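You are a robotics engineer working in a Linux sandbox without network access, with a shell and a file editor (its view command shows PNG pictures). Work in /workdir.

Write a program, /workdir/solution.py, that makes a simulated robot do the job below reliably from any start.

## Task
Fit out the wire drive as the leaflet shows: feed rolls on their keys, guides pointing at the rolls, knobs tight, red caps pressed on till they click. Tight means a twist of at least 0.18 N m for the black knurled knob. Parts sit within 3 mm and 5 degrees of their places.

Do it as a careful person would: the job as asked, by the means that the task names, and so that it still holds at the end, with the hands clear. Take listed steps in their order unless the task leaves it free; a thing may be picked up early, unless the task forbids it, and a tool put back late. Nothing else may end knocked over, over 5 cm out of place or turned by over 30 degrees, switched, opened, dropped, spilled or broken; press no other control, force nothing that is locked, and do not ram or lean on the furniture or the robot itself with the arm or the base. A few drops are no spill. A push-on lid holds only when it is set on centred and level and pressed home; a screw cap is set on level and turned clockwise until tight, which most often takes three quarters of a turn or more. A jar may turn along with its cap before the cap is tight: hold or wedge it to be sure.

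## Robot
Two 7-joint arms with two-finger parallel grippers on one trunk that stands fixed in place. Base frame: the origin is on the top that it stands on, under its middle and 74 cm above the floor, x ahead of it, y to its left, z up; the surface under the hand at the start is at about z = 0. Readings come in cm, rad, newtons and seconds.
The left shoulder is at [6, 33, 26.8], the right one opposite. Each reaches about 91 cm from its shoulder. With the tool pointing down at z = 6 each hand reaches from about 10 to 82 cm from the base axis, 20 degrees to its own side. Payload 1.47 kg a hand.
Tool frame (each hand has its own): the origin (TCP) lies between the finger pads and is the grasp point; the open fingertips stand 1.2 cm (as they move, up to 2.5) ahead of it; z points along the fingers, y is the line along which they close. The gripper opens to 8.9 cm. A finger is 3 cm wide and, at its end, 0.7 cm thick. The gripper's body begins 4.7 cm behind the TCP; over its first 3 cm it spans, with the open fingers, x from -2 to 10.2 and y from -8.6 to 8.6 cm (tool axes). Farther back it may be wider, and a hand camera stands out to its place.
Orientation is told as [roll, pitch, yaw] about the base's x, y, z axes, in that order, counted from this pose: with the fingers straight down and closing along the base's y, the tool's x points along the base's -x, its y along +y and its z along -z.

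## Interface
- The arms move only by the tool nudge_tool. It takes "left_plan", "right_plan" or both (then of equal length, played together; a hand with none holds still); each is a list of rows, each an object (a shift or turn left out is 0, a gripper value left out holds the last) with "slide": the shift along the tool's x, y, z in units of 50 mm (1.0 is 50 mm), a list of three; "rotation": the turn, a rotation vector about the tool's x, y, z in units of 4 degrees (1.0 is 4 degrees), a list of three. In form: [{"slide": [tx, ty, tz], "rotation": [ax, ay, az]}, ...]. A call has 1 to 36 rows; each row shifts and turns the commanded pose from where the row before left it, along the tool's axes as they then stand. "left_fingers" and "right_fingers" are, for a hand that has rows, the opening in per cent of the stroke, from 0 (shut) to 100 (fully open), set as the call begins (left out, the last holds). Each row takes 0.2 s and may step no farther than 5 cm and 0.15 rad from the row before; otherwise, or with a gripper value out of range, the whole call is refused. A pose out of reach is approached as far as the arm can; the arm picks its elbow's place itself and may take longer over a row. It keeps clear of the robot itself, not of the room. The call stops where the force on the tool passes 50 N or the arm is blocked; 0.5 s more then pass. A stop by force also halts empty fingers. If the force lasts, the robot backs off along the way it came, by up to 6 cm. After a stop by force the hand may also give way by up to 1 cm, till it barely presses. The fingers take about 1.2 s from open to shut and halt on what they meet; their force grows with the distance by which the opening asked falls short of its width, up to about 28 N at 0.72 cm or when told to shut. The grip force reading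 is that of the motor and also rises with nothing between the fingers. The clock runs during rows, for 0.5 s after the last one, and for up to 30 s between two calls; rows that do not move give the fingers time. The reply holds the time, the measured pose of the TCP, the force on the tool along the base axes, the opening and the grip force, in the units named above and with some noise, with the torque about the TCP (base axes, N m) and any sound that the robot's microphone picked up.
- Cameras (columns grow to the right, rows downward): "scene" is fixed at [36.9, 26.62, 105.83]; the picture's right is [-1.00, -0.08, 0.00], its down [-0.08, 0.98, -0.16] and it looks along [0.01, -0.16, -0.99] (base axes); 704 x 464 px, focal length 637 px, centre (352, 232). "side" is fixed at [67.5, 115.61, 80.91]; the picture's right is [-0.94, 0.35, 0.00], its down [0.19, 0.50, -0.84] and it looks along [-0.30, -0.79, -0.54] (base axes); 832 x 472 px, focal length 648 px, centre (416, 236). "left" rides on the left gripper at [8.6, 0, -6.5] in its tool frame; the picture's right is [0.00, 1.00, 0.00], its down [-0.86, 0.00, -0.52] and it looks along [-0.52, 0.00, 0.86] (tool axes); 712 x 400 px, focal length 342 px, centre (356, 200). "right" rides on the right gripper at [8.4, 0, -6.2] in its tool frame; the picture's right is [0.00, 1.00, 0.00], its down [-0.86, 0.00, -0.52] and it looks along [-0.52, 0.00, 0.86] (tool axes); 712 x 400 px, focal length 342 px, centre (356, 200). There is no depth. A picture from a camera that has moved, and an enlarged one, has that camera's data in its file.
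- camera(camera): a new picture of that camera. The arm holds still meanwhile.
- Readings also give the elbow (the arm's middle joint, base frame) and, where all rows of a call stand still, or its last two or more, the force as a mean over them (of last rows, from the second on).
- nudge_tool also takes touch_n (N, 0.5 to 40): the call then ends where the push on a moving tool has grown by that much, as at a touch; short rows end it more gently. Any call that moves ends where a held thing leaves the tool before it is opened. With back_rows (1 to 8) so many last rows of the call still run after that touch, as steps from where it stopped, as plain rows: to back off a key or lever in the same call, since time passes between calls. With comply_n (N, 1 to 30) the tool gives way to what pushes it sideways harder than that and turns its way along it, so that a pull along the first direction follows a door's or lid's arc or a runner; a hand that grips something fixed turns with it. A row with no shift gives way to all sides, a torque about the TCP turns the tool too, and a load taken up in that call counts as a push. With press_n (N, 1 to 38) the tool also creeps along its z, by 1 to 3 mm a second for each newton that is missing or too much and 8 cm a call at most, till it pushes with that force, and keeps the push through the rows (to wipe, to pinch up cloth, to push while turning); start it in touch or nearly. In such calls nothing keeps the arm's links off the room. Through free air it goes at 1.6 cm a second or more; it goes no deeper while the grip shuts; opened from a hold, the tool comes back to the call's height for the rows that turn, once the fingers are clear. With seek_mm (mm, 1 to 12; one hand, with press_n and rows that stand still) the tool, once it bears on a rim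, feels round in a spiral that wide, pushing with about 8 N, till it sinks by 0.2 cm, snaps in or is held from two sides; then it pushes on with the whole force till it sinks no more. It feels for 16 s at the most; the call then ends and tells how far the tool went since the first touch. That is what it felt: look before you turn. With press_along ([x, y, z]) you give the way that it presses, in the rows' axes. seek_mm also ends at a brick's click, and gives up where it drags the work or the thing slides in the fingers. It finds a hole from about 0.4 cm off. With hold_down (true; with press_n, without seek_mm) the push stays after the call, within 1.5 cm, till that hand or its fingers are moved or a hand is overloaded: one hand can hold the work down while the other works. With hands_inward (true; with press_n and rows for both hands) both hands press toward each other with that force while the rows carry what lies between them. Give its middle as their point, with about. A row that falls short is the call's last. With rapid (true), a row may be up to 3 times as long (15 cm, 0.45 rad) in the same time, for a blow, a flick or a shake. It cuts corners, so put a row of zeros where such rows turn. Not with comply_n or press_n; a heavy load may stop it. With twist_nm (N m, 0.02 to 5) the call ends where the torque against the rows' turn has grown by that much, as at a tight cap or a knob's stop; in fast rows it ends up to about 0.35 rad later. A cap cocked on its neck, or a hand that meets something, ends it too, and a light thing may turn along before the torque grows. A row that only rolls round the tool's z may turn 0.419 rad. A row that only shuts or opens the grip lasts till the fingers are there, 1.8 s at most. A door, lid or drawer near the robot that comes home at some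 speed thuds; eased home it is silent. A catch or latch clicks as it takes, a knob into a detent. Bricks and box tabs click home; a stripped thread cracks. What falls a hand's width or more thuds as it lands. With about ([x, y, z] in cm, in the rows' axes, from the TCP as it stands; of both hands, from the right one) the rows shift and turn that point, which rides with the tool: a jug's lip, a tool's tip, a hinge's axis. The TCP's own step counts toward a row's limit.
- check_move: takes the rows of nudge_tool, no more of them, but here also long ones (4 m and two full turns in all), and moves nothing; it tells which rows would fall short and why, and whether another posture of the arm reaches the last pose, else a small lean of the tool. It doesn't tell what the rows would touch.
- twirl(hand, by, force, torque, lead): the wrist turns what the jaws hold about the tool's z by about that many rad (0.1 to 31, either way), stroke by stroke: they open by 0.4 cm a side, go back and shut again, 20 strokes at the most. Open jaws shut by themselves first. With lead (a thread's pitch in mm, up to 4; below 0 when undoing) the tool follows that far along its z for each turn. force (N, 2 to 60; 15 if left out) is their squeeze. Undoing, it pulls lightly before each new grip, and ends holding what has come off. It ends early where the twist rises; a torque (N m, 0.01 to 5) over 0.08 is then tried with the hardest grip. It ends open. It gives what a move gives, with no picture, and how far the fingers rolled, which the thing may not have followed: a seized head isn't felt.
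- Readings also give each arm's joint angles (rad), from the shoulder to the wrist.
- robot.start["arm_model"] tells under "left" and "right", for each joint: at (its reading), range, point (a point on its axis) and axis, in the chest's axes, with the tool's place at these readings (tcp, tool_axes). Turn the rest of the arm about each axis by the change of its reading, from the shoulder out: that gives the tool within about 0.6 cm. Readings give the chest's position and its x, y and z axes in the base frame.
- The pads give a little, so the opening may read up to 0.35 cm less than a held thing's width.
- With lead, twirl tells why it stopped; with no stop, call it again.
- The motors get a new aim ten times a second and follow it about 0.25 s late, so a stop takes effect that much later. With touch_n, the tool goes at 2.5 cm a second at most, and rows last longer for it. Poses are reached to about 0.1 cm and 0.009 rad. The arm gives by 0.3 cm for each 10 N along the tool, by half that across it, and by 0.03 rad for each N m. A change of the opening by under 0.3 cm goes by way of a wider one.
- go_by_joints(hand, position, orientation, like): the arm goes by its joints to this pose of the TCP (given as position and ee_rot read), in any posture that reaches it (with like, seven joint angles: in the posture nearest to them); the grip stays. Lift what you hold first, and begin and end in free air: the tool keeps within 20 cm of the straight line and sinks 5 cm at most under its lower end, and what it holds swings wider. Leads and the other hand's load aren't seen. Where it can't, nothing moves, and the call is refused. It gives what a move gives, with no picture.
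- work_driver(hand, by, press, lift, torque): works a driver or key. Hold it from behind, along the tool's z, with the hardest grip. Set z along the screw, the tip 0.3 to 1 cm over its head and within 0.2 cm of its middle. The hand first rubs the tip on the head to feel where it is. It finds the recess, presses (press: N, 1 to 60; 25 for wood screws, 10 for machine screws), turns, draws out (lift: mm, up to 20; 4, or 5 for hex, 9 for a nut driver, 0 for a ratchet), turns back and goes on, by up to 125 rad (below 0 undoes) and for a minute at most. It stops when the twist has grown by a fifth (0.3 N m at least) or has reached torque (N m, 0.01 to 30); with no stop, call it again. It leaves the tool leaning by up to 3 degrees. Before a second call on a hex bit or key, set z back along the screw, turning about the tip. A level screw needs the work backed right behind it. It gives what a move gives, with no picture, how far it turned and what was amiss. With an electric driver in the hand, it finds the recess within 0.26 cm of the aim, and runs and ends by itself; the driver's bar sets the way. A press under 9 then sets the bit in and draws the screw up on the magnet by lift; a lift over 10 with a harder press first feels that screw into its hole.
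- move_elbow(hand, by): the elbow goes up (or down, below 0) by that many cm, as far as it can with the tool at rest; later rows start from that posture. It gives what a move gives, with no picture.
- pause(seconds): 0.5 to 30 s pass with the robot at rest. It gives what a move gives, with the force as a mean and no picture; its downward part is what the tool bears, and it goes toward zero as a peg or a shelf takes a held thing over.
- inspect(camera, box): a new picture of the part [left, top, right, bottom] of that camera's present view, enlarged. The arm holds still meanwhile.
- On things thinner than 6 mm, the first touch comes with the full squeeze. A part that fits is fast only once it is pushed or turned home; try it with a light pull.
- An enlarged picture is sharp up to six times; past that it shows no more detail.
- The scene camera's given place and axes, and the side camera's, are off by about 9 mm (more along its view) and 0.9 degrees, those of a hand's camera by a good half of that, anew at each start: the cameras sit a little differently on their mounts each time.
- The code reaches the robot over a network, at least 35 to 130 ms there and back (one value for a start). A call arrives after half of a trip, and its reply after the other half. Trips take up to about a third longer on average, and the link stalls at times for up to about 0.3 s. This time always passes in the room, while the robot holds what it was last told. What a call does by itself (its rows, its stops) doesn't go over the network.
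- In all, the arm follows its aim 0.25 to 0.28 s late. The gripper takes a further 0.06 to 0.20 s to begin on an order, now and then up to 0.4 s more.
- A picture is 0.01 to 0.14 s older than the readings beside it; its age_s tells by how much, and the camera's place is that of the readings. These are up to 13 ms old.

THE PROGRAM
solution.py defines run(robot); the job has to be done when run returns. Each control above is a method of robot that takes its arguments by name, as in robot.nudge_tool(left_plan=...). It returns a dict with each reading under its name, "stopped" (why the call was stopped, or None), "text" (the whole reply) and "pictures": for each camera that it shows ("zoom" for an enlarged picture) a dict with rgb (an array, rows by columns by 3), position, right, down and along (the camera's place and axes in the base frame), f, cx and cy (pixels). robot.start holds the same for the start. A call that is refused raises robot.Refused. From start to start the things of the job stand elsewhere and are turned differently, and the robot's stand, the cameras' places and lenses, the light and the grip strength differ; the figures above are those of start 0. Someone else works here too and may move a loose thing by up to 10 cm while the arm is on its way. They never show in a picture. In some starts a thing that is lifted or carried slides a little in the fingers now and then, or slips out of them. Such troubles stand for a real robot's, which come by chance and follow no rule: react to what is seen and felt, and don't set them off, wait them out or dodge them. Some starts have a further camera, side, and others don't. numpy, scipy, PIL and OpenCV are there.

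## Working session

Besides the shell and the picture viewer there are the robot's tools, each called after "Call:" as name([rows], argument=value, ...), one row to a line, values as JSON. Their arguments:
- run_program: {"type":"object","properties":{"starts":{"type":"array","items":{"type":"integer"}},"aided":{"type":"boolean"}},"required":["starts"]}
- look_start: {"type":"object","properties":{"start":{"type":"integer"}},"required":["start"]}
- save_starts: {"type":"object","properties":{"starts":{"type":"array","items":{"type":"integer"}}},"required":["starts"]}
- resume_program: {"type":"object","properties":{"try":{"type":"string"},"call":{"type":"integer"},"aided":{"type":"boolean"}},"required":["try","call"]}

Start 0 reads:
time: 0.0
left_position: [40.03, 41.23, 33.98]
left_ee_rot: [0.0, 0.0, 0.0]
left_force: [0.1, -0.1, -1.0]
left_wrist_torque: [-0.02, -0.03, 0.01]
left_width: 8.88
left_finger_force: 0.0
left_joint angles: [-1.009, -0.545, 0.574, 2.129, 0.286, 1.487, 2.615]
left_elbow: [2.37, 21.86, 54.31]
right_position: [46.27, -1.04, 32.95]
right_ee_rot: [0.0, 0.0, 0.0]
right_force: [0.4, -0.9, -0.6]
right_wrist_torque: [-0.01, 0.02, 0.02]
right_width: 8.86
right_finger_force: 0.1
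right_joint angles: [0.473, 0.124, 0.215, 1.604, -0.026, 1.417, -2.452]
right_elbow: [13.2, -27.96, 55.27]
chest position: [0.01, -0.02, 26.81]
chest axes: [[1.0, 0.0004, 0.0], [-0.0004, 1.0, 0.0], [0.0, 0.0, 1.0]]
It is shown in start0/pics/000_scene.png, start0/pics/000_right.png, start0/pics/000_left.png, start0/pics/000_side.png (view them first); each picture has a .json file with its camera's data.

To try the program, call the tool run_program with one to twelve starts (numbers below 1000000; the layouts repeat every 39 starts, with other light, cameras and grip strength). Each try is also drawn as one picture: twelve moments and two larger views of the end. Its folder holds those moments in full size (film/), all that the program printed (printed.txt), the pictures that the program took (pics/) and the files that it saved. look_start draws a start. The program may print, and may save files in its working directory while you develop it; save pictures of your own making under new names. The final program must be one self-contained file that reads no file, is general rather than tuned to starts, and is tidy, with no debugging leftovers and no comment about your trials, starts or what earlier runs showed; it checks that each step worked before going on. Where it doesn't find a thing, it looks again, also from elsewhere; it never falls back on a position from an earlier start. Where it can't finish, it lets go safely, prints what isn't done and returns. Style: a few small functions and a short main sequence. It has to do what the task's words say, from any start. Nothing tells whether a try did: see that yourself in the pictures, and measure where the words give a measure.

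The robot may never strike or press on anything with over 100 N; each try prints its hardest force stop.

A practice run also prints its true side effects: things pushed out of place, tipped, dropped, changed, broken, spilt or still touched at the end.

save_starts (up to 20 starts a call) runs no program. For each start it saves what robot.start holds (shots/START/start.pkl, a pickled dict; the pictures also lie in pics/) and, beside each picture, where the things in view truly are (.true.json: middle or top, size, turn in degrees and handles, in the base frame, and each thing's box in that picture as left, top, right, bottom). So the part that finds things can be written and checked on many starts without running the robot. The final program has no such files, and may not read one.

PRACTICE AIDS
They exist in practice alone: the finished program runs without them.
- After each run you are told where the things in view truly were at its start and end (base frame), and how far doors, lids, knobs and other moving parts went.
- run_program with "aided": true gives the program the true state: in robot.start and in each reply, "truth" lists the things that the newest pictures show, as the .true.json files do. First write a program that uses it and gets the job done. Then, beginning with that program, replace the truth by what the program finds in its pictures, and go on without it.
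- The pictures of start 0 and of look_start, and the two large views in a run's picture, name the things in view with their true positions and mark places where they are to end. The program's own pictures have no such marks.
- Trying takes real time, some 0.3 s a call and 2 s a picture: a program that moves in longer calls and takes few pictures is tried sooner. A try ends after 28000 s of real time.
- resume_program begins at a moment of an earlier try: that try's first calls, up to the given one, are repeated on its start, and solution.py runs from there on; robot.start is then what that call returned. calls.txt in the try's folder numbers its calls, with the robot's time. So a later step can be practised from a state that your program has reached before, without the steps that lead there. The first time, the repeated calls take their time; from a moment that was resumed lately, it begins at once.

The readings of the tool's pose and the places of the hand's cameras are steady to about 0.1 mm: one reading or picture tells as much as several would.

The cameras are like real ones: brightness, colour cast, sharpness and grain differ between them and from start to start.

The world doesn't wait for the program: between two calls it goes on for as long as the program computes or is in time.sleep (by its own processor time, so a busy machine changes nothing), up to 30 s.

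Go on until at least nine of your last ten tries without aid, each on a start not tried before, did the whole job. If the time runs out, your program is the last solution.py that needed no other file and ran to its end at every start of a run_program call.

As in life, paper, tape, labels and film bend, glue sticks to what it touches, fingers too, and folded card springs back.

```bash
cd /workdir; ls -laR . | head -60; cat start0/pics/*.json; nproc; free -g; python3 -c "import cv2, scipy, numpy; print(cv2.__version__, scipy.__version__, numpy.__version__)"
```

```text
.:
total 16
drwxr-xr-x  4 agent agent 4096 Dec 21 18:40 .
drwxr-xr-x 22 root  root  4096 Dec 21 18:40 ..
drwxr-xr-x  2 agent agent 4096 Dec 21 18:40 pics
drwxr-xr-x  3 agent agent 4096 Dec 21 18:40 start0

./pics:
total 8
drwxr-xr-x 2 agent agent 4096 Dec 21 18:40 .
drwxr-xr-x 4 agent agent 4096 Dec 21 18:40 ..

./start0:
total 12
drwxr-xr-x 3 agent agent 4096 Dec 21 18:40 .
drwxr-xr-x 4 agent agent 4096 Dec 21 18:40 ..
drwxr-xr-x 2 agent agent 4096 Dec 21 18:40 pics

./start0/pics:
total 1648
drwxr-xr-x 2 agent agent   4096 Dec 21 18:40 .
drwxr-xr-x 3 agent agent   4096 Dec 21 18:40 ..
-rw-r--r-- 1 agent agent    190 Jan  1  1970 000_left.json
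-rw-r--r-- 1 agent agent 362720 Jan  1  1970 000_left.png
-rw-r--r-- 1 agent agent    193 Jan  1  1970 000_right.json
-rw-r--r-- 1 agent agent 367268 Jan  1  1970 000_right.png
-rw-r--r-- 1 agent agent    195 Jan  1  1970 000_scene.json
-rw-r--r-- 1 agent agent 440620 Jan  1  1970 000_scene.png
-rw-r--r-- 1 agent agent    194 Jan  1  1970 000_side.json
-rw-r--r-- 1 agent agent 484901 Jan  1  1970 000_side.png
{"position": [31.45, 41.24, 40.46], "right": [-0.0008, 1.0, 0.0011], "down": [0.8554, 0.0001, 0.518], "along": [0.518, 0.0014, -0.8554], "f": 341.9, "cx": 356.0, "cy": 200.0, "age_s": 0.047}{"position": [37.81, -1.05, 39.05], "right": [-0.0002, 1.0, 0.0012], "down": [0.8555, -0.0004, 0.5178], "along": [0.5178, 0.0011, -0.8555], "f": 341.9, "cx": 356.0, "cy": 200.0, "age_s": 0.034}{"position": [36.9, 26.62, 105.83], "right": [-0.9966, -0.082, 0.0], "down": [-0.0809, 0.9832, -0.1635], "along": [0.0134, -0.1629, -0.9865], "f": 637.4, "cx": 352.0, "cy": 232.0, "age_s": 0.057}{"position": [67.5, 115.61, 80.91], "right": [-0.9357, 0.3528, 0.0], "down": [0.1893, 0.5019, -0.844], "along": [-0.2978, -0.7897, -0.5364], "f": 648.4, "cx": 416.0, "cy": 236.0, "age_s": 0.075}2
               total        used        free      shared  buff/cache   available
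Mem:               3           0           3           0           0           3
Swap:              0           0           0
4.12.0 1.16.1 2.3.5
```

View /workdir/start0/pics/000_scene.png

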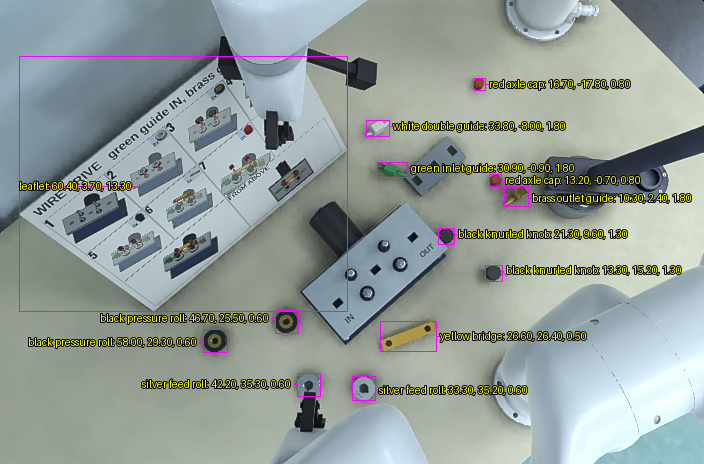

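View /workdir/start0/pics/000_right.png

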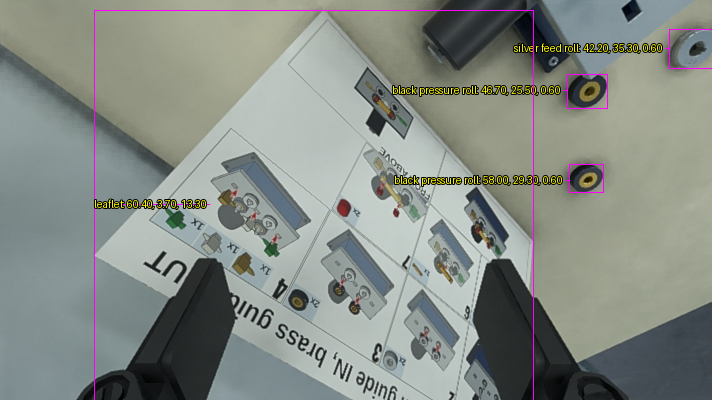

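View /workdir/start0/pics/000_left.png

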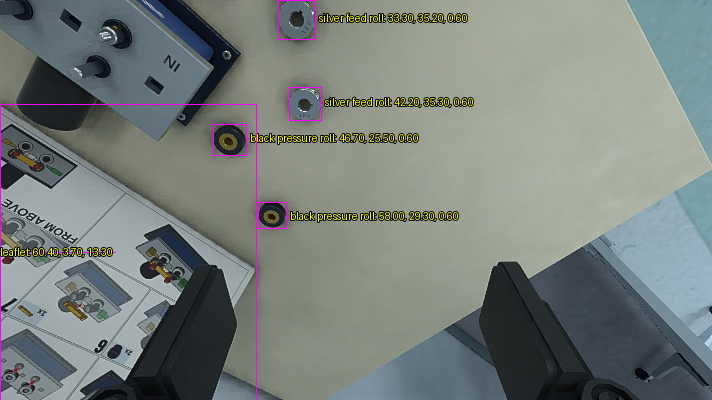

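View /workdir/start0/pics/000_side.png

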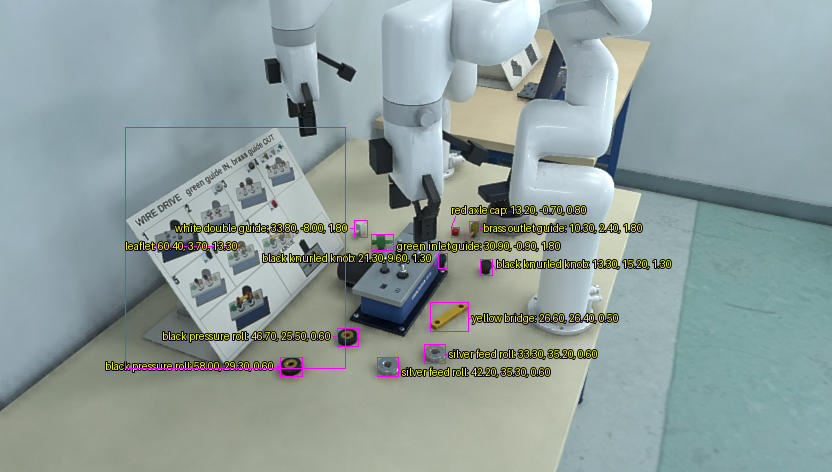

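Call:
save_starts(starts=[0,1,2,3,4,5,6,7,8,9,10,11,12,13,14,15,16,17,18,19])

```text
shots/0: start.pkl, pics/000_scene.true.json, pics/000_right.true.json, pics/000_left.true.json, pics/000_side.true.json
shots/1: start.pkl, pics/000_scene.true.json, pics/000_right.true.json, pics/000_left.true.json, pics/000_side.true.json
shots/2: start.pkl, pics/000_scene.true.json, pics/000_right.true.json, pics/000_left.true.json, pics/000_side.true.json
shots/3: start.pkl, pics/000_scene.true.json, pics/000_right.true.json, pics/000_left.true.json, pics/000_side.true.json
shots/4: start.pkl, pics/000_scene.true.json, pics/000_right.true.json, pics/000_left.true.json, pics/000_side.true.json
shots/5: start.pkl, pics/000_scene.true.json, pics/000_right.true.json, pics/000_left.true.json, pics/000_side.true.json
shots/6: start.pkl, pics/000_scene.true.json, pics/000_right.true.json, pics/000_left.true.json, pics/000_side.true.json
shots/7: start.pkl, pics/000_scene.true.json, pics/000_right.true.json, pics/000_left.true.json, pics/000_side.true.json
shots/8: start.pkl, pics/000_scene.true.json, pics/000_right.true.json, pics/000_left.true.json, pics/000_side.true.json
shots/9: start.pkl, pics/000_scene.true.json, pics/000_right.true.json, pics/000_left.true.json, pics/000_side.true.json
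shots/10: start.pkl, pics/000_scene.true.json, pics/000_right.true.json, pics/000_left.true.json, pics/000_side.true.json
shots/11: start.pkl, pics/000_scene.true.json, pics/000_right.true.json, pics/000_left.true.json, pics/000_side.true.json
shots/12: start.pkl, pics/000_scene.true.json, pics/000_right.true.json, pics/000_left.true.json, pics/000_side.true.json
shots/13: start.pkl, pics/000_scene.true.json, pics/000_right.true.json, pics/000_left.true.json, pics/000_side.true.json
shots/14: start.pkl, pics/000_scene.true.json, pics/000_right.true.json, pics/000_left.true.json, pics/000_side.true.json
shots/15: start.pkl, pics/000_scene.true.json, pics/000_right.true.json, pics/000_left.true.json, pics/000_side.true.json
shots/16: start.pkl, pics/000_scene.true.json, pics/000_right.true.json, pics/000_left.true.json, pics/000_side.true.json
shots/17: start.pkl, pics/000_scene.true.json, pics/000_right.true.json, pics/000_left.true.json, pics/000_side.true.json
shots/18: start.pkl, pics/000_scene.true.json, pics/000_right.true.json, pics/000_left.true.json, pics/000_side.true.json
shots/19: start.pkl, pics/000_scene.true.json, pics/000_right.true.json, pics/000_left.true.json, pics/000_side.true.json
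```

```bash
cd /workdir; ls shots shots/0 shots/0/pics; cat shots/0/pics/*scene*.true.json; python3 -c "
import pickle
d=pickle.load(open('shots/0/start.pkl','rb'))
for k,v in d.items():
    if k!='pictures': print(k, v)
"; pip list 2>/dev/null; which gcc g++ cc
```

```text
shots:
0
1
10
11
12
13
14
15
16
17
18
19
2
3
4
5
6
7
8
9

shots/0:
pics
start.pkl

shots/0/pics:
000_left.json
000_left.png
000_left.true.json
000_right.json
000_right.png
000_right.true.json
000_scene.json
000_scene.png
000_scene.true.json
000_side.json
000_side.png
000_side.true.json
{"time_s": 0.0, "things": [{"name": "silver feed roll", "centre": [33.3, 35.2, 0.6], "size": [3.6, 3.6, 1.2], "yaw": 143.0, "tilt": 0, "foot_top_z": [0.0, 1.2], "box": [352, 376, 375, 400]}, {"name": "black pressure roll", "centre": [46.7, 25.5, 0.6], "size": [3.6, 3.6, 1.2], "yaw": -168.0, "tilt": 0, "foot_top_z": [0.0, 1.2], "box": [275, 310, 298, 333]}, {"name": "silver feed roll", "centre": [42.2, 35.3, 0.6], "size": [3.6, 3.6, 1.2], "yaw": 86.0, "tilt": 0, "foot_top_z": [0.0, 1.2], "box": [297, 373, 320, 396]}, {"name": "black pressure roll", "centre": [58.0, 29.3, 0.6], "size": [3.6, 3.6, 1.2], "yaw": -54.0, "tilt": 0, "foot_top_z": [0.0, 1.2], "box": [203, 329, 227, 352]}, {"name": "yellow bridge", "centre": [26.6, 26.4, 0.5], "size": [9.2, 1.8, 1.0], "yaw": -156.0, "tilt": 0, "foot_top_z": [0.0, 1.0], "box": [380, 321, 436, 351]}, {"name": "green inlet guide", "centre": [30.9, -0.9, 1.8], "size": [5.2, 1.4, 3.6], "yaw": 163.0, "tilt": 0, "foot_top_z": [0.0, 3.6], "box": [377, 162, 407, 177]}, {"name": "white double guide", "centre": [33.8, -8.0, 1.8], "size": [4.4, 1.4, 3.6], "yaw": -144.0, "tilt": 0, "foot_top_z": [0.0, 3.6], "box": [366, 120, 389, 136]}, {"name": "brass outlet guide", "centre": [10.3, 2.4, 1.8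], "size": [4.0, 1.4, 3.6], "yaw": 40.0, "tilt": 0, "foot_top_z": [0.0, 3.6], "box": [504, 186, 528, 206]}, {"name": "black knurled knob", "centre": [13.3, 15.2, 1.3], "size": [2.6, 2.6, 2.6], "yaw": -151.0, "tilt": 0, "foot_top_z": [0.0, 2.6], "box": [485, 265, 502, 281]}, {"name": "red axle cap", "centre": [13.2, -0.7, 0.8], "size": [1.8, 1.8, 1.5], "yaw": -137.0, "tilt": 0, "foot_top_z": [0.0, 1.5], "box": [489, 174, 501, 186]}, {"name": "black knurled knob", "centre": [21.3, 9.6, 1.3], "size": [2.6, 2.6, 2.6], "yaw": -8.0, "tilt": 0, "foot_top_z": [0.0, 2.6], "box": [438, 228, 454, 244]}, {"name": "red axle cap", "centre": [16.7, -17.8, 0.8], "size": [1.8, 1.8, 1.5], "yaw": -129.0, "tilt": 0, "foot_top_z": [0.0, 1.5], "box": [473, 78, 485, 90]}, {"name": "leaflet", "centre": [60.4, 3.7, 13.3], "size": [42.0, 19.3, 26.5], "yaw": -135.0, "tilt": 0, "foot_top_z": [0.0, 26.5], "box": [19, 56, 347, 311]}]}stopped None
text time: 0.0
left_position: [40.03, 41.23, 33.98]
left_ee_rot: [0.0, 0.0, 0.0]
left_force: [0.1, -0.1, -1.0]
left_wrist_torque: [-0.02, -0.03, 0.01]
left_width: 8.88
left_finger_force: 0.0
left_joint angles: [-1.009, -0.545, 0.574, 2.129, 0.286, 1.487, 2.615]
left_elbow: [2.37, 21.86, 54.31]
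right_position: [46.27, -1.04, 32.95]
right_ee_rot: [0.0, 0.0, 0.0]
right_force: [0.4, -0.9, -0.6]
right_wrist_torque: [-0.01, 0.02, 0.02]
right_width: 8.86
right_finger_force: 0.1
right_joint angles: [0.473, 0.124, 0.215, 1.604, -0.026, 1.417, -2.452]
right_elbow: [13.2, -27.96, 55.27]
chest position: [0.01, -0.02, 26.81]
chest axes: [[1.0, 0.0004, 0.0], [-0.0004, 1.0, 0.0], [0.0, 0.0, 1.0]]
time 0.0
left_position [40.03, 41.23, 33.98]
left_ee_rot [0.0, 0.0, 0.0]
left_force [0.1, -0.1, -1.0]
left_wrist_torque [-0.02, -0.03, 0.01]
left_width 8.88
left_finger_force 0.0
left_joint angles [-1.009, -0.545, 0.574, 2.129, 0.286, 1.487, 2.615]
left_elbow [2.37, 21.86, 54.31]
right_position [46.27, -1.04, 32.95]
right_ee_rot [0.0, 0.0, 0.0]
right_force [0.4, -0.9, -0.6]
right_wrist_torque [-0.01, 0.02, 0.02]
right_width 8.86
right_finger_force 0.1
right_joint angles [0.473, 0.124, 0.215, 1.604, -0.026, 1.417, -2.452]
right_elbow [13.2, -27.96, 55.27]
chest position [0.01, -0.02, 26.81]
chest axes [[1.0, 0.0004, 0.0], [-0.0004, 1.0, 0.0], [0.0, 0.0, 1.0]]
arm_model {'left': {'at': [-1.00828, -0.54507, 0.57491, 2.12895, 0.28693, 1.48702, 2.61503], 'range': [[-3.05433, 3.05433], [-2.02458, 2.05949], [-3.05433, 3.05433], [-0.05236, 3.15905], [-3.05433, 3.05433], [-1.65806, 3.10669], [-3.05433, 3.05433]], 'point': [[6.0, 33.0, 0.0], [6.0, 33.0, 0.0], [-2.1, 20.15, 25.06], [2.32, 21.81, 27.34], [33.46, 37.4, 31.88], [33.46, 37.4, 31.88], [40.03, 41.22, 22.18]], 'axis': [[0.0, 0.0, -1.0], [-0.8459, 0.5333, 0.0], [0.2765, 0.4386, -0.8551], [-0.462, 0.8409, 0.2819], [-0.8613, -0.5012, 0.0837], [-0.503, 0.8643, -0.0001], [-0.0001, 0.0001, 1.0]], 'slides': [False, False, False, False, False, False, False], 'tcp': [40.03, 41.22, 7.2], 'tool_axes': [[-1.0, -0.0005, -0.0001], [-0.0005, 1.0, -0.0001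], [0.0001, -0.0001, -1.0]]}, 'right': {'at': [0.47316, 0.12427, 0.21433, 1.60343, -0.0267, 1.41668, -2.45184], 'range': [[-3.05433, 3.05433], [-2.02458, 2.05949], [-3.05433, 3.05433], [-0.05236, 3.15905], [-3.05433, 3.05433], [-1.65806, 3.10669], [-3.05433, 3.05433]], 'point': [[6.0, -33.0, 0.0], [6.0, -33.0, 0.0], [9.23, -31.34, 29.08], [13.26, -28.03, 28.44], [40.4, -5.89, 30.84], [40.4, -5.89, 30.84], [46.27, -1.05, 21.14]], 'axis': [[0.0, 0.0, 1.0], [-0.4558, 0.8901, 0.0], [0.1104, 0.0565, 0.9923], [-0.6333, 0.7735, 0.0264], [0.762, 0.6291, -0.1535], [-0.6366, 0.7712, 0.0], [0.0, 0.0, -1.0]], 'slides': [False, False, False, False, False, False, False], 'tcp': [46.27, -1.05, 6.16], 'tool_axes': [[-1.0, -0.0004, 0.0], [-0.0004, 1.0, 0.0], [0.0, 0.0, -1.0]]}}which: no gcc in (/usr/local/sbin:/usr/local/bin:/usr/sbin:/usr/bin:/sbin:/bin)
which: no g++ in (/usr/local/sbin:/usr/local/bin:/usr/sbin:/usr/bin:/sbin:/bin)
which: no cc in (/usr/local/sbin:/usr/local/bin:/usr/sbin:/usr/bin:/sbin:/bin)
```

Call:
save_starts(starts=[20,21,22,23,24,25,26,27,28,29,30,31,32,33,34,35,36,37,38,39])

```text
shots/20: start.pkl, pics/000_scene.true.json, pics/000_right.true.json, pics/000_left.true.json, pics/000_side.true.json
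shots/21: start.pkl, pics/000_scene.true.json, pics/000_right.true.json, pics/000_left.true.json, pics/000_side.true.json
shots/22: start.pkl, pics/000_scene.true.json, pics/000_right.true.json, pics/000_left.true.json, pics/000_side.true.json
shots/23: start.pkl, pics/000_scene.true.json, pics/000_right.true.json, pics/000_left.true.json, pics/000_side.true.json
shots/24: start.pkl, pics/000_scene.true.json, pics/000_right.true.json, pics/000_left.true.json, pics/000_side.true.json
shots/25: start.pkl, pics/000_scene.true.json, pics/000_right.true.json, pics/000_left.true.json, pics/000_side.true.json
shots/26: start.pkl, pics/000_scene.true.json, pics/000_right.true.json, pics/000_left.true.json, pics/000_side.true.json
shots/27: start.pkl, pics/000_scene.true.json, pics/000_right.true.json, pics/000_left.true.json, pics/000_side.true.json
shots/28: start.pkl, pics/000_scene.true.json, pics/000_right.true.json, pics/000_left.true.json, pics/000_side.true.json
shots/29: start.pkl, pics/000_scene.true.json, pics/000_right.true.json, pics/000_left.true.json, pics/000_side.true.json
shots/30: start.pkl, pics/000_scene.true.json, pics/000_right.true.json, pics/000_left.true.json, pics/000_side.true.json
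shots/31: start.pkl, pics/000_scene.true.json, pics/000_right.true.json, pics/000_left.true.json, pics/000_side.true.json
shots/32: start.pkl, pics/000_scene.true.json, pics/000_right.true.json, pics/000_left.true.json, pics/000_side.true.json
shots/33: start.pkl, pics/000_scene.true.json, pics/000_right.true.json, pics/000_left.true.json, pics/000_side.true.json
shots/34: start.pkl, pics/000_scene.true.json, pics/000_right.true.json, pics/000_left.true.json, pics/000_side.true.json
start 35: the simulator could not run this start; take another
shots/36: start.pkl, pics/000_scene.true.json, pics/000_right.true.json, pics/000_left.true.json, pics/000_side.true.json
shots/37: start.pkl, pics/000_scene.true.json, pics/000_right.true.json, pics/000_left.true.json, pics/000_side.true.json
shots/38: start.pkl, pics/000_scene.true.json, pics/000_right.true.json, pics/000_left.true.json, pics/000_side.true.json
shots/39: start.pkl, pics/000_scene.true.json, pics/000_right.true.json, pics/000_left.true.json, pics/000_side.true.json
```

```bash
cd /workdir; mkdir -p tmp; cat > tmp/mont.py <<'E'
import sys, cv2, numpy as np
def mont(files, cols, out, scale=1.0, labels=None):
    ims=[cv2.imread(f) if isinstance(f,str) else f for f in files]
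    ims=[cv2.resize(i,None,fx=scale,fy=scale,interpolation=cv2.INTER_AREA if scale<1 else cv2.INTER_CUBIC) for i in ims]
    h=max(i.shape[0] for i in ims); w=max(i.shape[1] for i in ims)
    rows=(len(ims)+cols-1)//cols
    M=np.zeros((rows*h,cols*w,3),np.uint8)
    for k,i in enumerate(ims):
        r,c=divmod(k,cols); M[r*h:r*h+i.shape[0],c*w:c*w+i.shape[1]]=i
        lab=labels[k] if labels else (files[k] if isinstance(files[k],str) else str(k))
        cv2.putText(M,str(lab)[-34:],(c*w+4,r*h+14),cv2.FONT_HERSHEY_SIMPLEX,0.45,(0,255,255),1)
    cv2.imwrite(out,M)
if __name__=='__main__':
    mont(sys.argv[4:],int(sys.argv[2]),sys.argv[1],float(sys.argv[3]))
E
python3 tmp/mont.py tmp/m1.png 3 0.9 shots/{1,2,3,4,5,6,7,8,9}/pics/000_scene.png; python3 tmp/mont.py tmp/m2.png 3 0.9 shots/{10,11,12,13,14,15,16,17,18}/pics/000_scene.png; python3 -c "import torch" ; python3 -c "import sklearn"; python3 -c "import mujoco"; python3 -c "import matplotlib"; python3 -c "import numba"; python3 --version
```

```text
Python 3.13.15Traceback (most recent call last):
  File "<string>", line 1, in <module>
    import torch
ModuleNotFoundError: No module named 'torch'
Traceback (most recent call last):
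  File "<string>", line 1, in <module>
    import sklearn
ModuleNotFoundError: No module named 'sklearn'
Traceback (most recent call last):
  File "<string>", line 1, in <module>
    import matplotlib
ModuleNotFoundError: No module named 'matplotlib'
Traceback (most recent call last):
  File "<string>", line 1, in <module>
    import numba
ModuleNotFoundError: No module named 'numba'
```

View /workdir/tmp/m1.png

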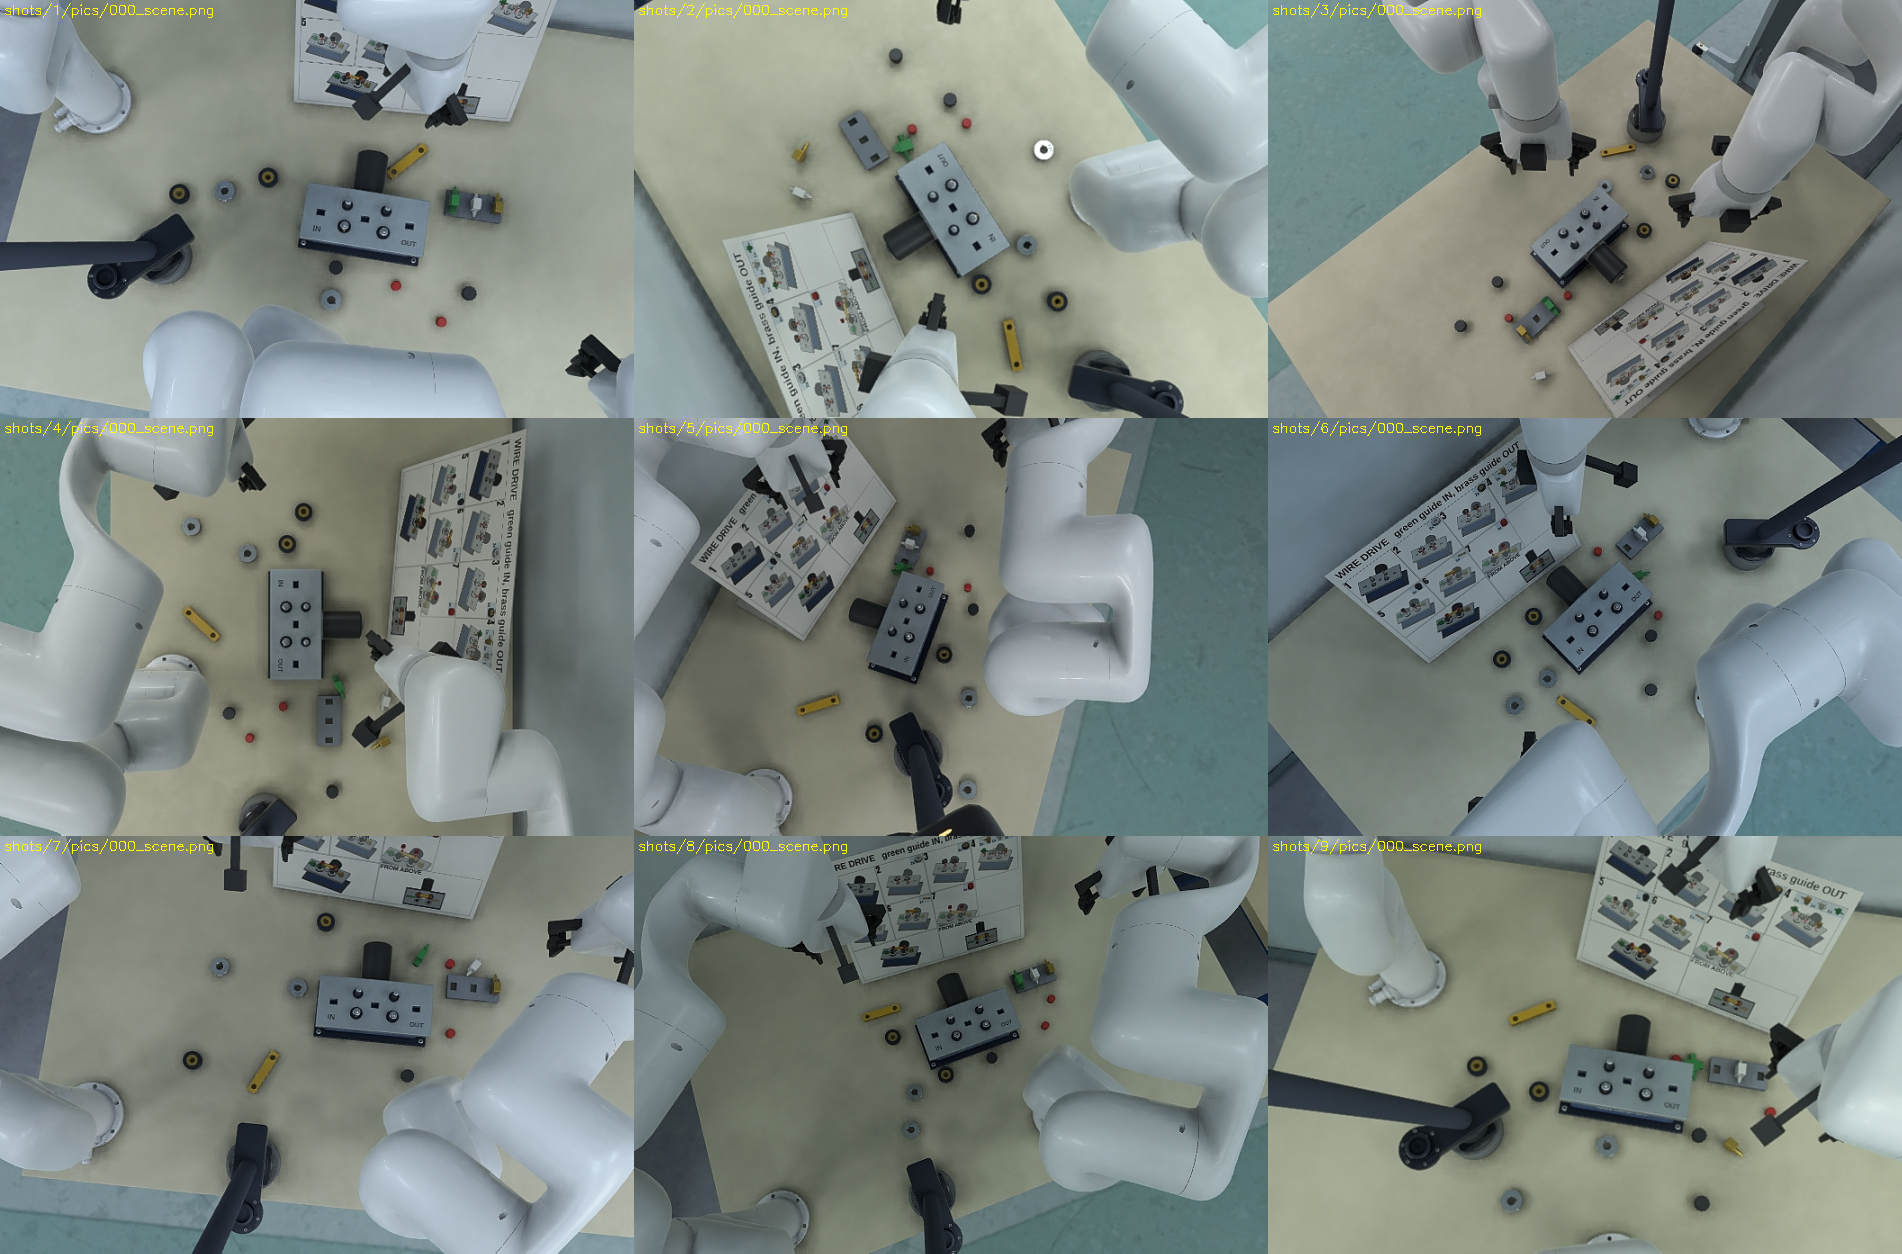

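View /workdir/tmp/m2.png

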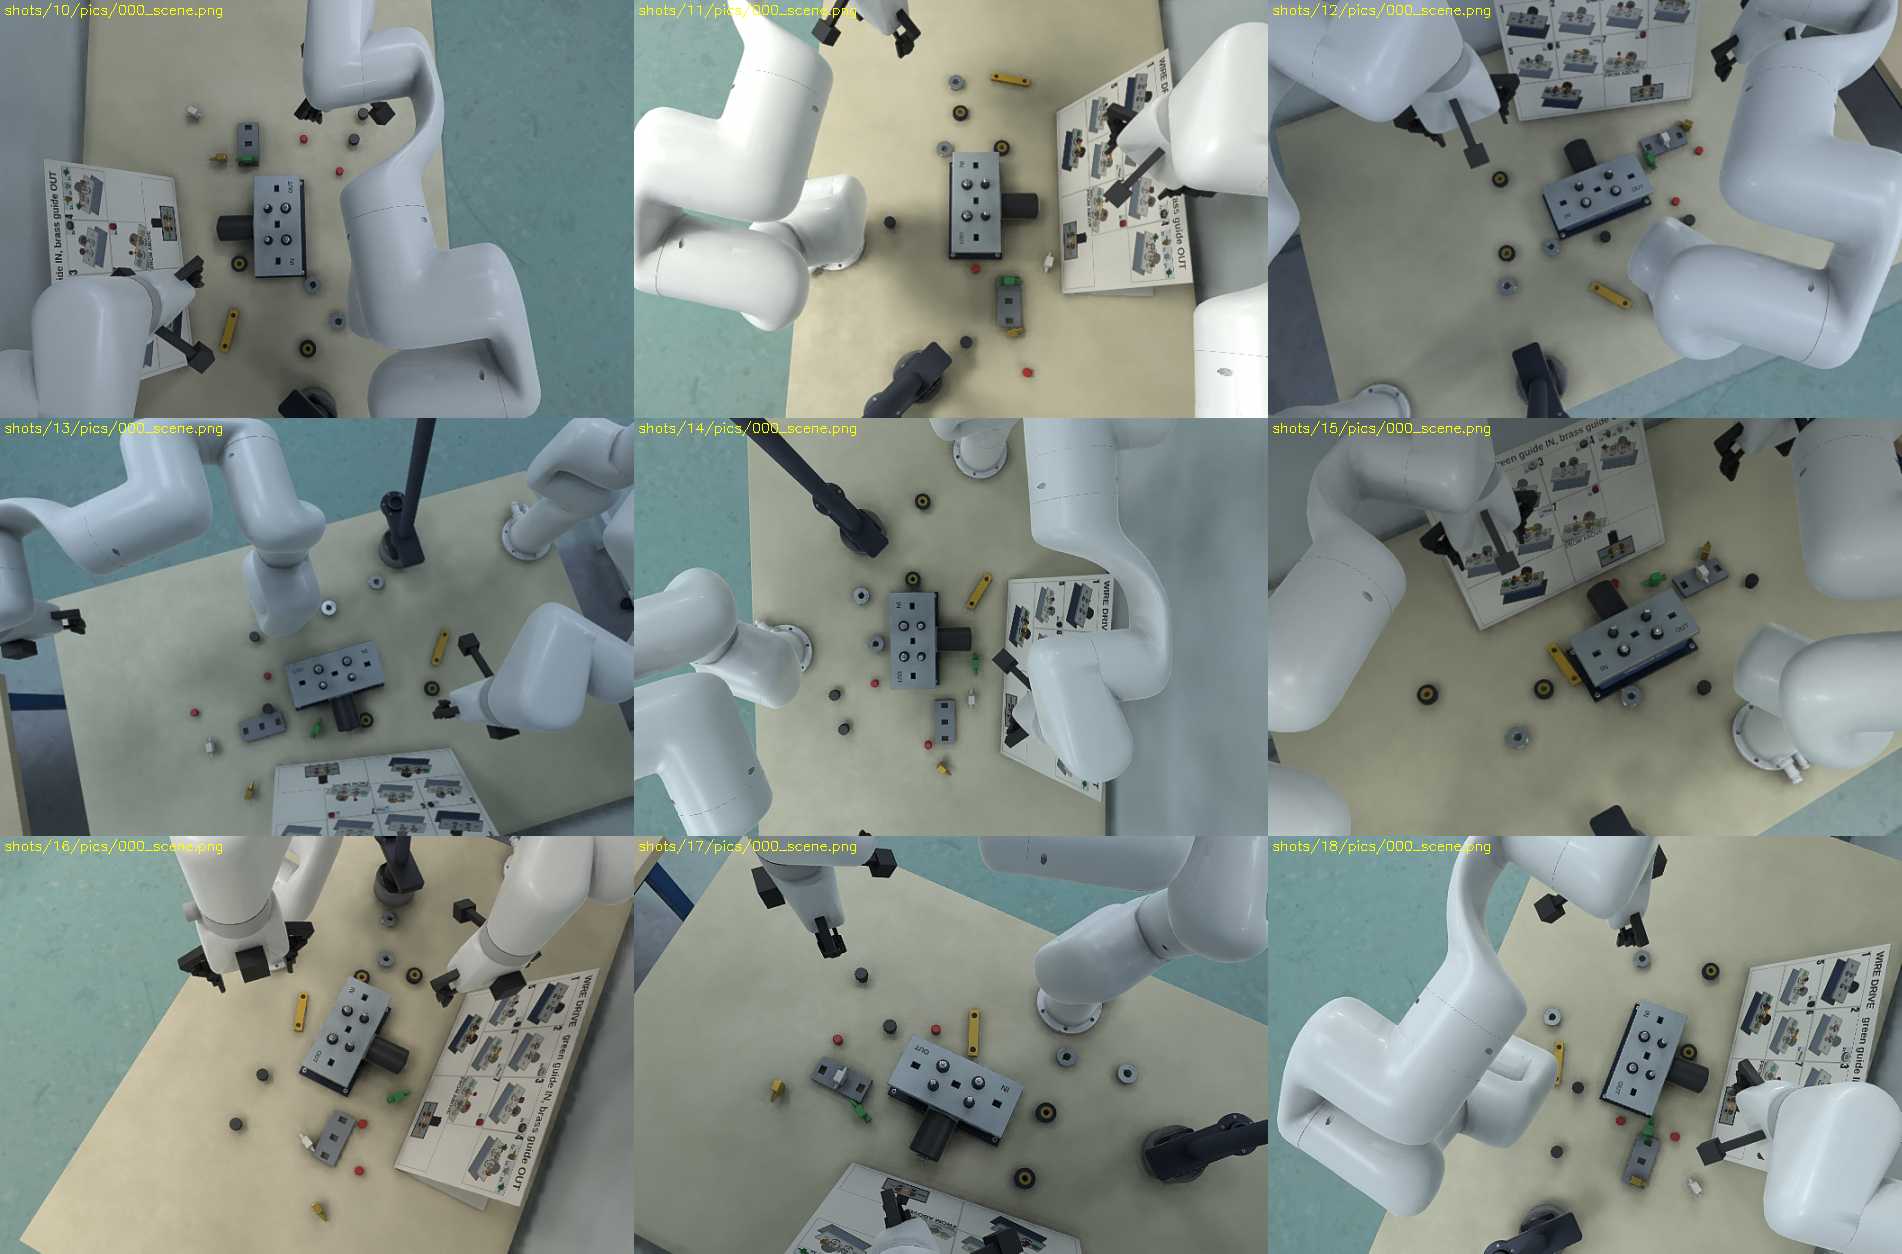

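```bash
cd /workdir; cat > solution.py <<'E'
import numpy as np
from PIL import Image
def run(robot):
    print(robot.start.keys())
    for t in robot.start.get('truth',[]): print(t)
    for i,(cam,box) in enumerate([('side',[120,120,350,370]),('side',[200,120,330,230]),('side',[130,190,260,300]),('side',[180,240,330,360]),('side',[335,240,455,340]),('side',[340,200,510,290]),
        ('scene',[290,195,460,350]),('scene',[360,110,480,200]),('scene',[440,160,540,290]),('scene',[270,300,440,410]),('scene',[20,150,200,310]),('scene',[140,60,350,260])]):
        r=robot.inspect(camera=cam,box=box)
        p=r['pictures']['zoom']
        print(r['time'], p['rgb'].shape, {k:v for k,v in p.items() if k!='rgb'})
E
python3 - <<'E'
import pickle,json,numpy as np
for s in range(40):
    try: d=pickle.load(open(f'shots/{s}/start.pkl','rb'))
    except: continue
    p=d['pictures']
    print(s, d['left_position'],d['left_ee_rot'],d['right_position'],d['right_ee_rot'],d['arm_model']['left']['point'][0],d['chest position'], {k:(v['rgb'].shape[:2],round(v['f'])) for k,v in p.items()}, np.round(p['scene']['position']))
E
```

```text
0 [40.03, 41.23, 33.98] [0.0, 0.0, 0.0] [46.27, -1.04, 32.95] [0.0, 0.0, 0.0] [6.0, 33.0, 0.0] [0.01, -0.02, 26.81] {'scene': ((464, 704), 637), 'right': ((400, 712), 342), 'left': ((400, 712), 342), 'side': ((472, 832), 648)} [ 37.  27. 106.]
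1 [45.54, -8.34, 29.52] [0.0, 0.0, 0.0] [36.79, -52.08, 39.56] [0.0, 0.0, -0.002] [6.0, 33.0, 0.0] [-0.0, 0.01, 26.83] {'scene': ((464, 704), 637), 'right': ((400, 712), 342), 'left': ((400, 712), 342), 'side': ((472, 832), 648)} [ 16. -27. 106.]
2 [31.91, -2.76, 39.56] [0.0, 0.0, 0.0] [38.86, -50.96, 33.56] [0.0, 0.0, 0.0] [6.0, 33.0, 0.0] [-0.01, -0.01, 26.81] {'scene': ((464, 704), 632), 'right': ((400, 712), 342), 'left': ((400, 712), 342), 'side': ((472, 832), 648)} [ 33. -14. 106.]
3 [38.66, 6.2, 31.29] [0.0, 0.0, 0.0] [32.1, -22.44, 36.71] [0.0, 0.0, 0.0] [6.0, 33.0, 0.0] [0.0, -0.0, 26.8] {'scene': ((464, 704), 463), 'right': ((400, 712), 342), 'left': ((400, 712), 342), 'side': ((472, 832), 536)} [ 65. -15.  96.]
4 [42.68, 48.6, 30.6] [0.0, 0.0, 0.002] [38.42, 7.53, 34.9] [0.0, 0.0, 0.002] [6.0, 33.0, 0.0] [0.0, -0.0, 26.77] {'scene': ((464, 704), 574), 'right': ((400, 712), 342), 'left': ((400, 712), 342), 'side': ((472, 832), 648)} [ 31.  23. 109.]
5 [46.18, -2.81, 33.73] [0.0, 0.0, 0.0] [35.66, -39.25, 36.24] [0.0, 0.0, 0.0] [6.0, 33.0, 0.0] [0.0, 0.01, 26.79] {'scene': ((464, 704), 518), 'right': ((400, 712), 342), 'left': ((400, 712), 342), 'side': ((472, 832), 558)} [ -7.  -4. 102.]
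6 [41.23, 47.52, 39.38] [0.0, 0.0, 0.0] [38.97, 3.89, 32.39] [0.0, 0.0, 0.0] [6.0, 33.0, 0.0] [-0.01, 0.01, 26.81] {'scene': ((464, 704), 536), 'right': ((400, 712), 342), 'left': ((400, 712), 342), 'side': ((472, 832), 608)} [ 35.  36. 102.]
7 [46.27, 1.53, 35.78] [0.0, 0.0, 0.0] [37.8, -48.75, 30.09] [0.0, 0.0, 0.0] [6.0, 33.0, 0.0] [-0.01, -0.0, 26.81] {'scene': ((464, 704), 600), 'right': ((400, 712), 342), 'left': ((400, 712), 342), 'side': ((472, 832), 648)} [  8. -12. 108.]
8 [46.25, -1.85, 31.1] [0.0, 0.0, 0.0] [38.18, -48.33, 32.29] [0.0, 0.0, 0.0] [6.0, 33.0, 0.0] [-0.0, -0.0, 26.79] {'scene': ((464, 704), 478), 'right': ((400, 712), 342), 'left': ((400, 712), 342), 'side': ((472, 832), 648)} [ 8. -9. 99.]
9 [46.28, 0.4, 34.78] [0.0, 0.0, 0.0] [36.22, -28.84, 32.5] [0.0, 0.0, 0.0] [6.0, 33.0, 0.0] [-0.01, 0.01, 26.79] {'scene': ((464, 704), 622), 'right': ((400, 712), 342), 'left': ((400, 712), 342), 'side': ((472, 832), 530)} [  4. -27.  98.]
10 [31.78, -3.99, 36.85] [0.0, 0.0, 0.0] [37.32, -45.28, 32.34] [0.0, 0.0, 0.0] [6.0, 33.0, 0.0] [-0.02, 0.0, 26.79] {'scene': ((464, 704), 514), 'right': ((400, 712), 342), 'left': ((400, 712), 342), 'side': ((472, 832), 555)} [ 18. -21. 106.]
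11 [35.99, 41.41, 37.47] [0.0, 0.0, 0.002] [46.21, -1.87, 38.11] [0.0, 0.0, 0.0] [6.0, 33.0, 0.0] [0.01, -0.01, 26.8] {'scene': ((464, 704), 523), 'right': ((400, 712), 342), 'left': ((400, 712), 342), 'side': ((472, 832), 648)} [ 11.  -0. 104.]
12 [38.48, -7.22, 38.74] [0.0, 0.0, 0.0] [35.28, -53.48, 32.37] [0.0, 0.0, 0.0] [6.0, 33.0, 0.0] [-0.02, 0.02, 26.8] {'scene': ((464, 704), 498), 'right': ((400, 712), 342), 'left': ((400, 712), 342), 'side': ((472, 832), 582)} [  4. -12.  98.]
13 [38.84, -4.97, 31.3] [0.0, 0.0, 0.0] [6.83, -73.03, 31.24] [0.0, 0.0, 0.0] [6.0, 33.0, 0.0] [0.01, 0.0, 26.81] {'scene': ((464, 704), 490), 'right': ((400, 712), 342), 'left': ((400, 712), 342), 'side': ((472, 832), 637)} [ 31. -31. 109.]
14 [46.27, 0.93, 34.81] [0.0, 0.0, 0.0] [43.53, -41.73, 32.2] [0.0, 0.0, 0.0] [6.0, 33.0, 0.0] [0.01, -0.01, 26.79] {'scene': ((464, 704), 486), 'right': ((400, 712), 342), 'left': ((400, 712), 342), 'side': ((472, 832), 648)} [ 26.   0. 104.]
15 [46.24, -1.82, 29.6] [0.0, 0.0, 0.0] [38.16, -42.42, 34.55] [0.0, 0.0, 0.0] [6.0, 33.0, 0.0] [-0.0, 0.01, 26.8] {'scene': ((464, 704), 637), 'right': ((400, 712), 342), 'left': ((400, 712), 342), 'side': ((472, 832), 545)} [ -3.   8. 102.]
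16 [38.65, -6.38, 28.74] [0.0, 0.0, 0.0] [30.23, -38.81, 39.0] [0.0, 0.0, 0.0] [6.0, 33.0, 0.0] [-0.01, 0.0, 26.8] {'scene': ((464, 704), 522), 'right': ((400, 712), 342), 'left': ((400, 712), 342), 'side': ((472, 832), 561)} [ 60. -40.  98.]
17 [46.26, -0.6, 36.34] [0.0, 0.0, 0.0] [44.4, -46.2, 33.89] [0.0, 0.0, 0.0] [6.0, 33.0, 0.0] [-0.01, -0.01, 26.81] {'scene': ((464, 704), 602), 'right': ((400, 712), 342), 'left': ((400, 712), 342), 'side': ((472, 832), 529)} [ 40.  -5. 101.]
18 [31.98, 42.77, 39.2] [0.0, 0.0, 0.0] [38.43, 7.45, 34.28] [0.0, 0.0, 0.002] [6.0, 33.0, 0.0] [-0.01, -0.01, 26.8] {'scene': ((464, 704), 541), 'right': ((400, 712), 342), 'left': ((400, 712), 342), 'side': ((472, 832), 638)} [ 16.  18. 105.]
19 [39.14, -1.65, 38.18] [0.0, 0.0, 0.0] [38.21, -52.24, 34.61] [0.0, 0.0, 0.0] [6.0, 33.0, 0.0] [0.0, 0.01, 26.81] {'scene': ((464, 704), 524), 'right': ((400, 712), 342), 'left': ((400, 712), 342), 'side': ((472, 832), 648)} [ 21.  -6. 103.]
20 [31.92, -2.79, 36.93] [0.0, 0.0, 0.0] [42.16, -48.26, 30.94] [0.0, 0.0, 0.0] [6.0, 33.0, 0.0] [-0.0, 0.02, 26.81] {'scene': ((464, 704), 637), 'right': ((400, 712), 342), 'left': ((400, 712), 342), 'side': ((472, 832), 543)} [ 69. -31. 131.]
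21 [46.25, -1.13, 34.13] [0.0, 0.0, 0.0] [18.63, -71.02, 29.62] [0.0, 0.0, 0.0] [6.0, 33.0, 0.0] [-0.01, -0.0, 26.79] {'scene': ((464, 704), 480), 'right': ((400, 712), 342), 'left': ((400, 712), 342), 'side': ((472, 832), 610)} [ 14.  -6. 103.]
22 [46.27, -1.75, 30.84] [0.0, 0.0, 0.0] [42.08, -45.24, 37.72] [0.0, 0.0, 0.0] [6.0, 33.0, 0.0] [0.0, -0.01, 26.8] {'scene': ((464, 704), 508), 'right': ((400, 712), 342), 'left': ((400, 712), 342), 'side': ((472, 832), 620)} [ -4.   7. 102.]
23 [39.13, -1.37, 37.14] [0.0, 0.0, 0.0] [33.54, -51.91, 31.99] [0.0, 0.0, 0.0] [6.0, 33.0, 0.0] [0.04, 0.01, 26.81] {'scene': ((464, 704), 507), 'right': ((400, 712), 342), 'left': ((400, 712), 342), 'side': ((472, 832), 648)} [ 59. -31. 100.]
24 [31.9, -2.99, 37.96] [0.0, 0.0, 0.0] [35.93, -46.93, 38.7] [0.0, 0.0, 0.0] [6.0, 33.0, 0.0] [-0.0, -0.01, 26.82] {'scene': ((464, 704), 492), 'right': ((400, 712), 342), 'left': ((400, 712), 342), 'side': ((472, 832), 560)} [ 61. -27.  94.]
25 [31.63, -5.08, 38.03] [0.0, 0.0, 0.0] [37.86, -45.41, 39.34] [0.0, 0.0, 0.0] [6.0, 33.0, 0.0] [0.03, -0.01, 26.79] {'scene': ((464, 704), 544), 'right': ((400, 712), 342), 'left': ((400, 712), 342), 'side': ((472, 832), 565)} [ 52. -31. 100.]
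26 [33.92, 48.24, 36.39] [0.0, 0.0, 0.0] [39.09, 2.68, 38.78] [0.0, 0.0, 0.0] [6.0, 33.0, 0.0] [-0.03, -0.0, 26.82] {'scene': ((464, 704), 567), 'right': ((400, 712), 342), 'left': ((400, 712), 342), 'side': ((472, 832), 648)} [ 14.  21. 102.]
27 [39.11, -1.95, 39.15] [0.0, 0.0, 0.0] [33.97, -48.54, 38.4] [0.0, 0.0, 0.0] [6.0, 33.0, 0.0] [0.02, 0.0, 26.79] {'scene': ((464, 704), 589), 'right': ((400, 712), 342), 'left': ((400, 712), 342), 'side': ((472, 832), 545)} [ 16. -28. 100.]
28 [39.07, -2.88, 38.84] [0.0, 0.0, 0.0] [6.84, -73.02, 31.04] [0.0, 0.0, 0.0] [6.0, 33.0, 0.0] [-0.02, 0.01, 26.82] {'scene': ((464, 704), 500), 'right': ((400, 712), 342), 'left': ((400, 712), 342), 'side': ((472, 832), 576)} [ 11. -61. 105.]
29 [46.2, -2.83, 35.44] [0.0, 0.0, 0.0] [35.86, -39.68, 39.39] [0.0, 0.0, 0.0] [6.0, 33.0, 0.0] [0.02, 0.01, 26.79] {'scene': ((464, 704), 637), 'right': ((400, 712), 342), 'left': ((400, 712), 342), 'side': ((472, 832), 597)} [ 33. -30. 142.]
30 [38.51, 38.87, 28.72] [0.0, 0.0, 0.0] [51.84, -1.74, 31.43] [0.0, 0.0, 0.0] [6.0, 33.0, 0.0] [0.0, 0.0, 26.79] {'scene': ((464, 704), 472), 'right': ((400, 712), 342), 'left': ((400, 712), 342), 'side': ((472, 832), 513)} [ 30.  38. 103.]
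31 [38.94, -4.31, 33.5] [0.0, 0.0, 0.0] [34.17, -31.19, 37.02] [0.0, 0.0, 0.0] [6.0, 33.0, 0.0] [0.01, -0.01, 26.81] {'scene': ((464, 704), 503), 'right': ((400, 712), 342), 'left': ((400, 712), 342), 'side': ((472, 832), 537)} [  0. -15. 100.]
32 [44.61, 47.25, 33.72] [0.0, 0.0, 0.001] [31.77, 4.2, 39.24] [0.0, 0.0, 0.0] [6.0, 33.0, 0.0] [0.0, -0.02, 26.8] {'scene': ((464, 704), 478), 'right': ((400, 712), 342), 'left': ((400, 712), 342), 'side': ((472, 832), 587)} [ 27.  15. 104.]
33 [31.93, -2.43, 39.56] [0.002, -0.001, 0.0] [39.03, -54.01, 29.97] [0.0, 0.0, 0.0] [6.0, 33.0, 0.0] [0.0, -0.02, 26.79] {'scene': ((464, 704), 584), 'right': ((400, 712), 342), 'left': ((400, 712), 342), 'side': ((472, 832), 648)} [  4. -18. 104.]
34 [31.81, -3.89, 38.89] [0.0, 0.0, 0.0] [35.2, -39.65, 32.46] [0.0, 0.0, 0.0] [6.0, 33.0, 0.0] [0.0, -0.0, 26.78] {'scene': ((464, 704), 536), 'right': ((400, 712), 342), 'left': ((400, 712), 342), 'side': ((472, 832), 648)} [ 47. -14. 101.]
36 [39.13, -1.31, 37.51] [0.0, 0.0, 0.0] [44.34, -46.43, 35.74] [0.0, 0.0, 0.0] [6.0, 33.0, 0.0] [-0.01, -0.01, 26.81] {'scene': ((464, 704), 550), 'right': ((400, 712), 342), 'left': ((400, 712), 342), 'side': ((472, 832), 561)} [  7.  -0. 103.]
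37 [46.22, -2.63, 31.01] [0.0, 0.0, 0.0] [34.25, -31.13, 34.15] [0.0, 0.0, 0.0] [6.0, 33.0, 0.0] [-0.0, 0.01, 26.79] {'scene': ((464, 704), 637), 'right': ((400, 712), 342), 'left': ((400, 712), 342), 'side': ((472, 832), 555)} [ 12.  -4. 104.]
38 [46.27, -0.53, 34.61] [0.0, 0.0, 0.0] [6.82, -73.04, 36.96] [0.0, 0.0, 0.0] [6.0, 33.0, 0.0] [0.01, -0.0, 26.8] {'scene': ((464, 704), 510), 'right': ((400, 712), 342), 'left': ((400, 712), 342), 'side': ((472, 832), 648)} [  2. -30. 109.]
39 [34.8, 30.53, 33.93] [0.0, 0.0, 0.0] [50.61, -5.01, 35.44] [0.0, 0.0, 0.0] [6.0, 33.0, 0.0] [0.01, -0.0, 26.81] {'scene': ((464, 704), 637), 'right': ((400, 712), 342), 'left': ((400, 712), 342), 'side': ((472, 832), 559)} [  7.  50. 135.]
```

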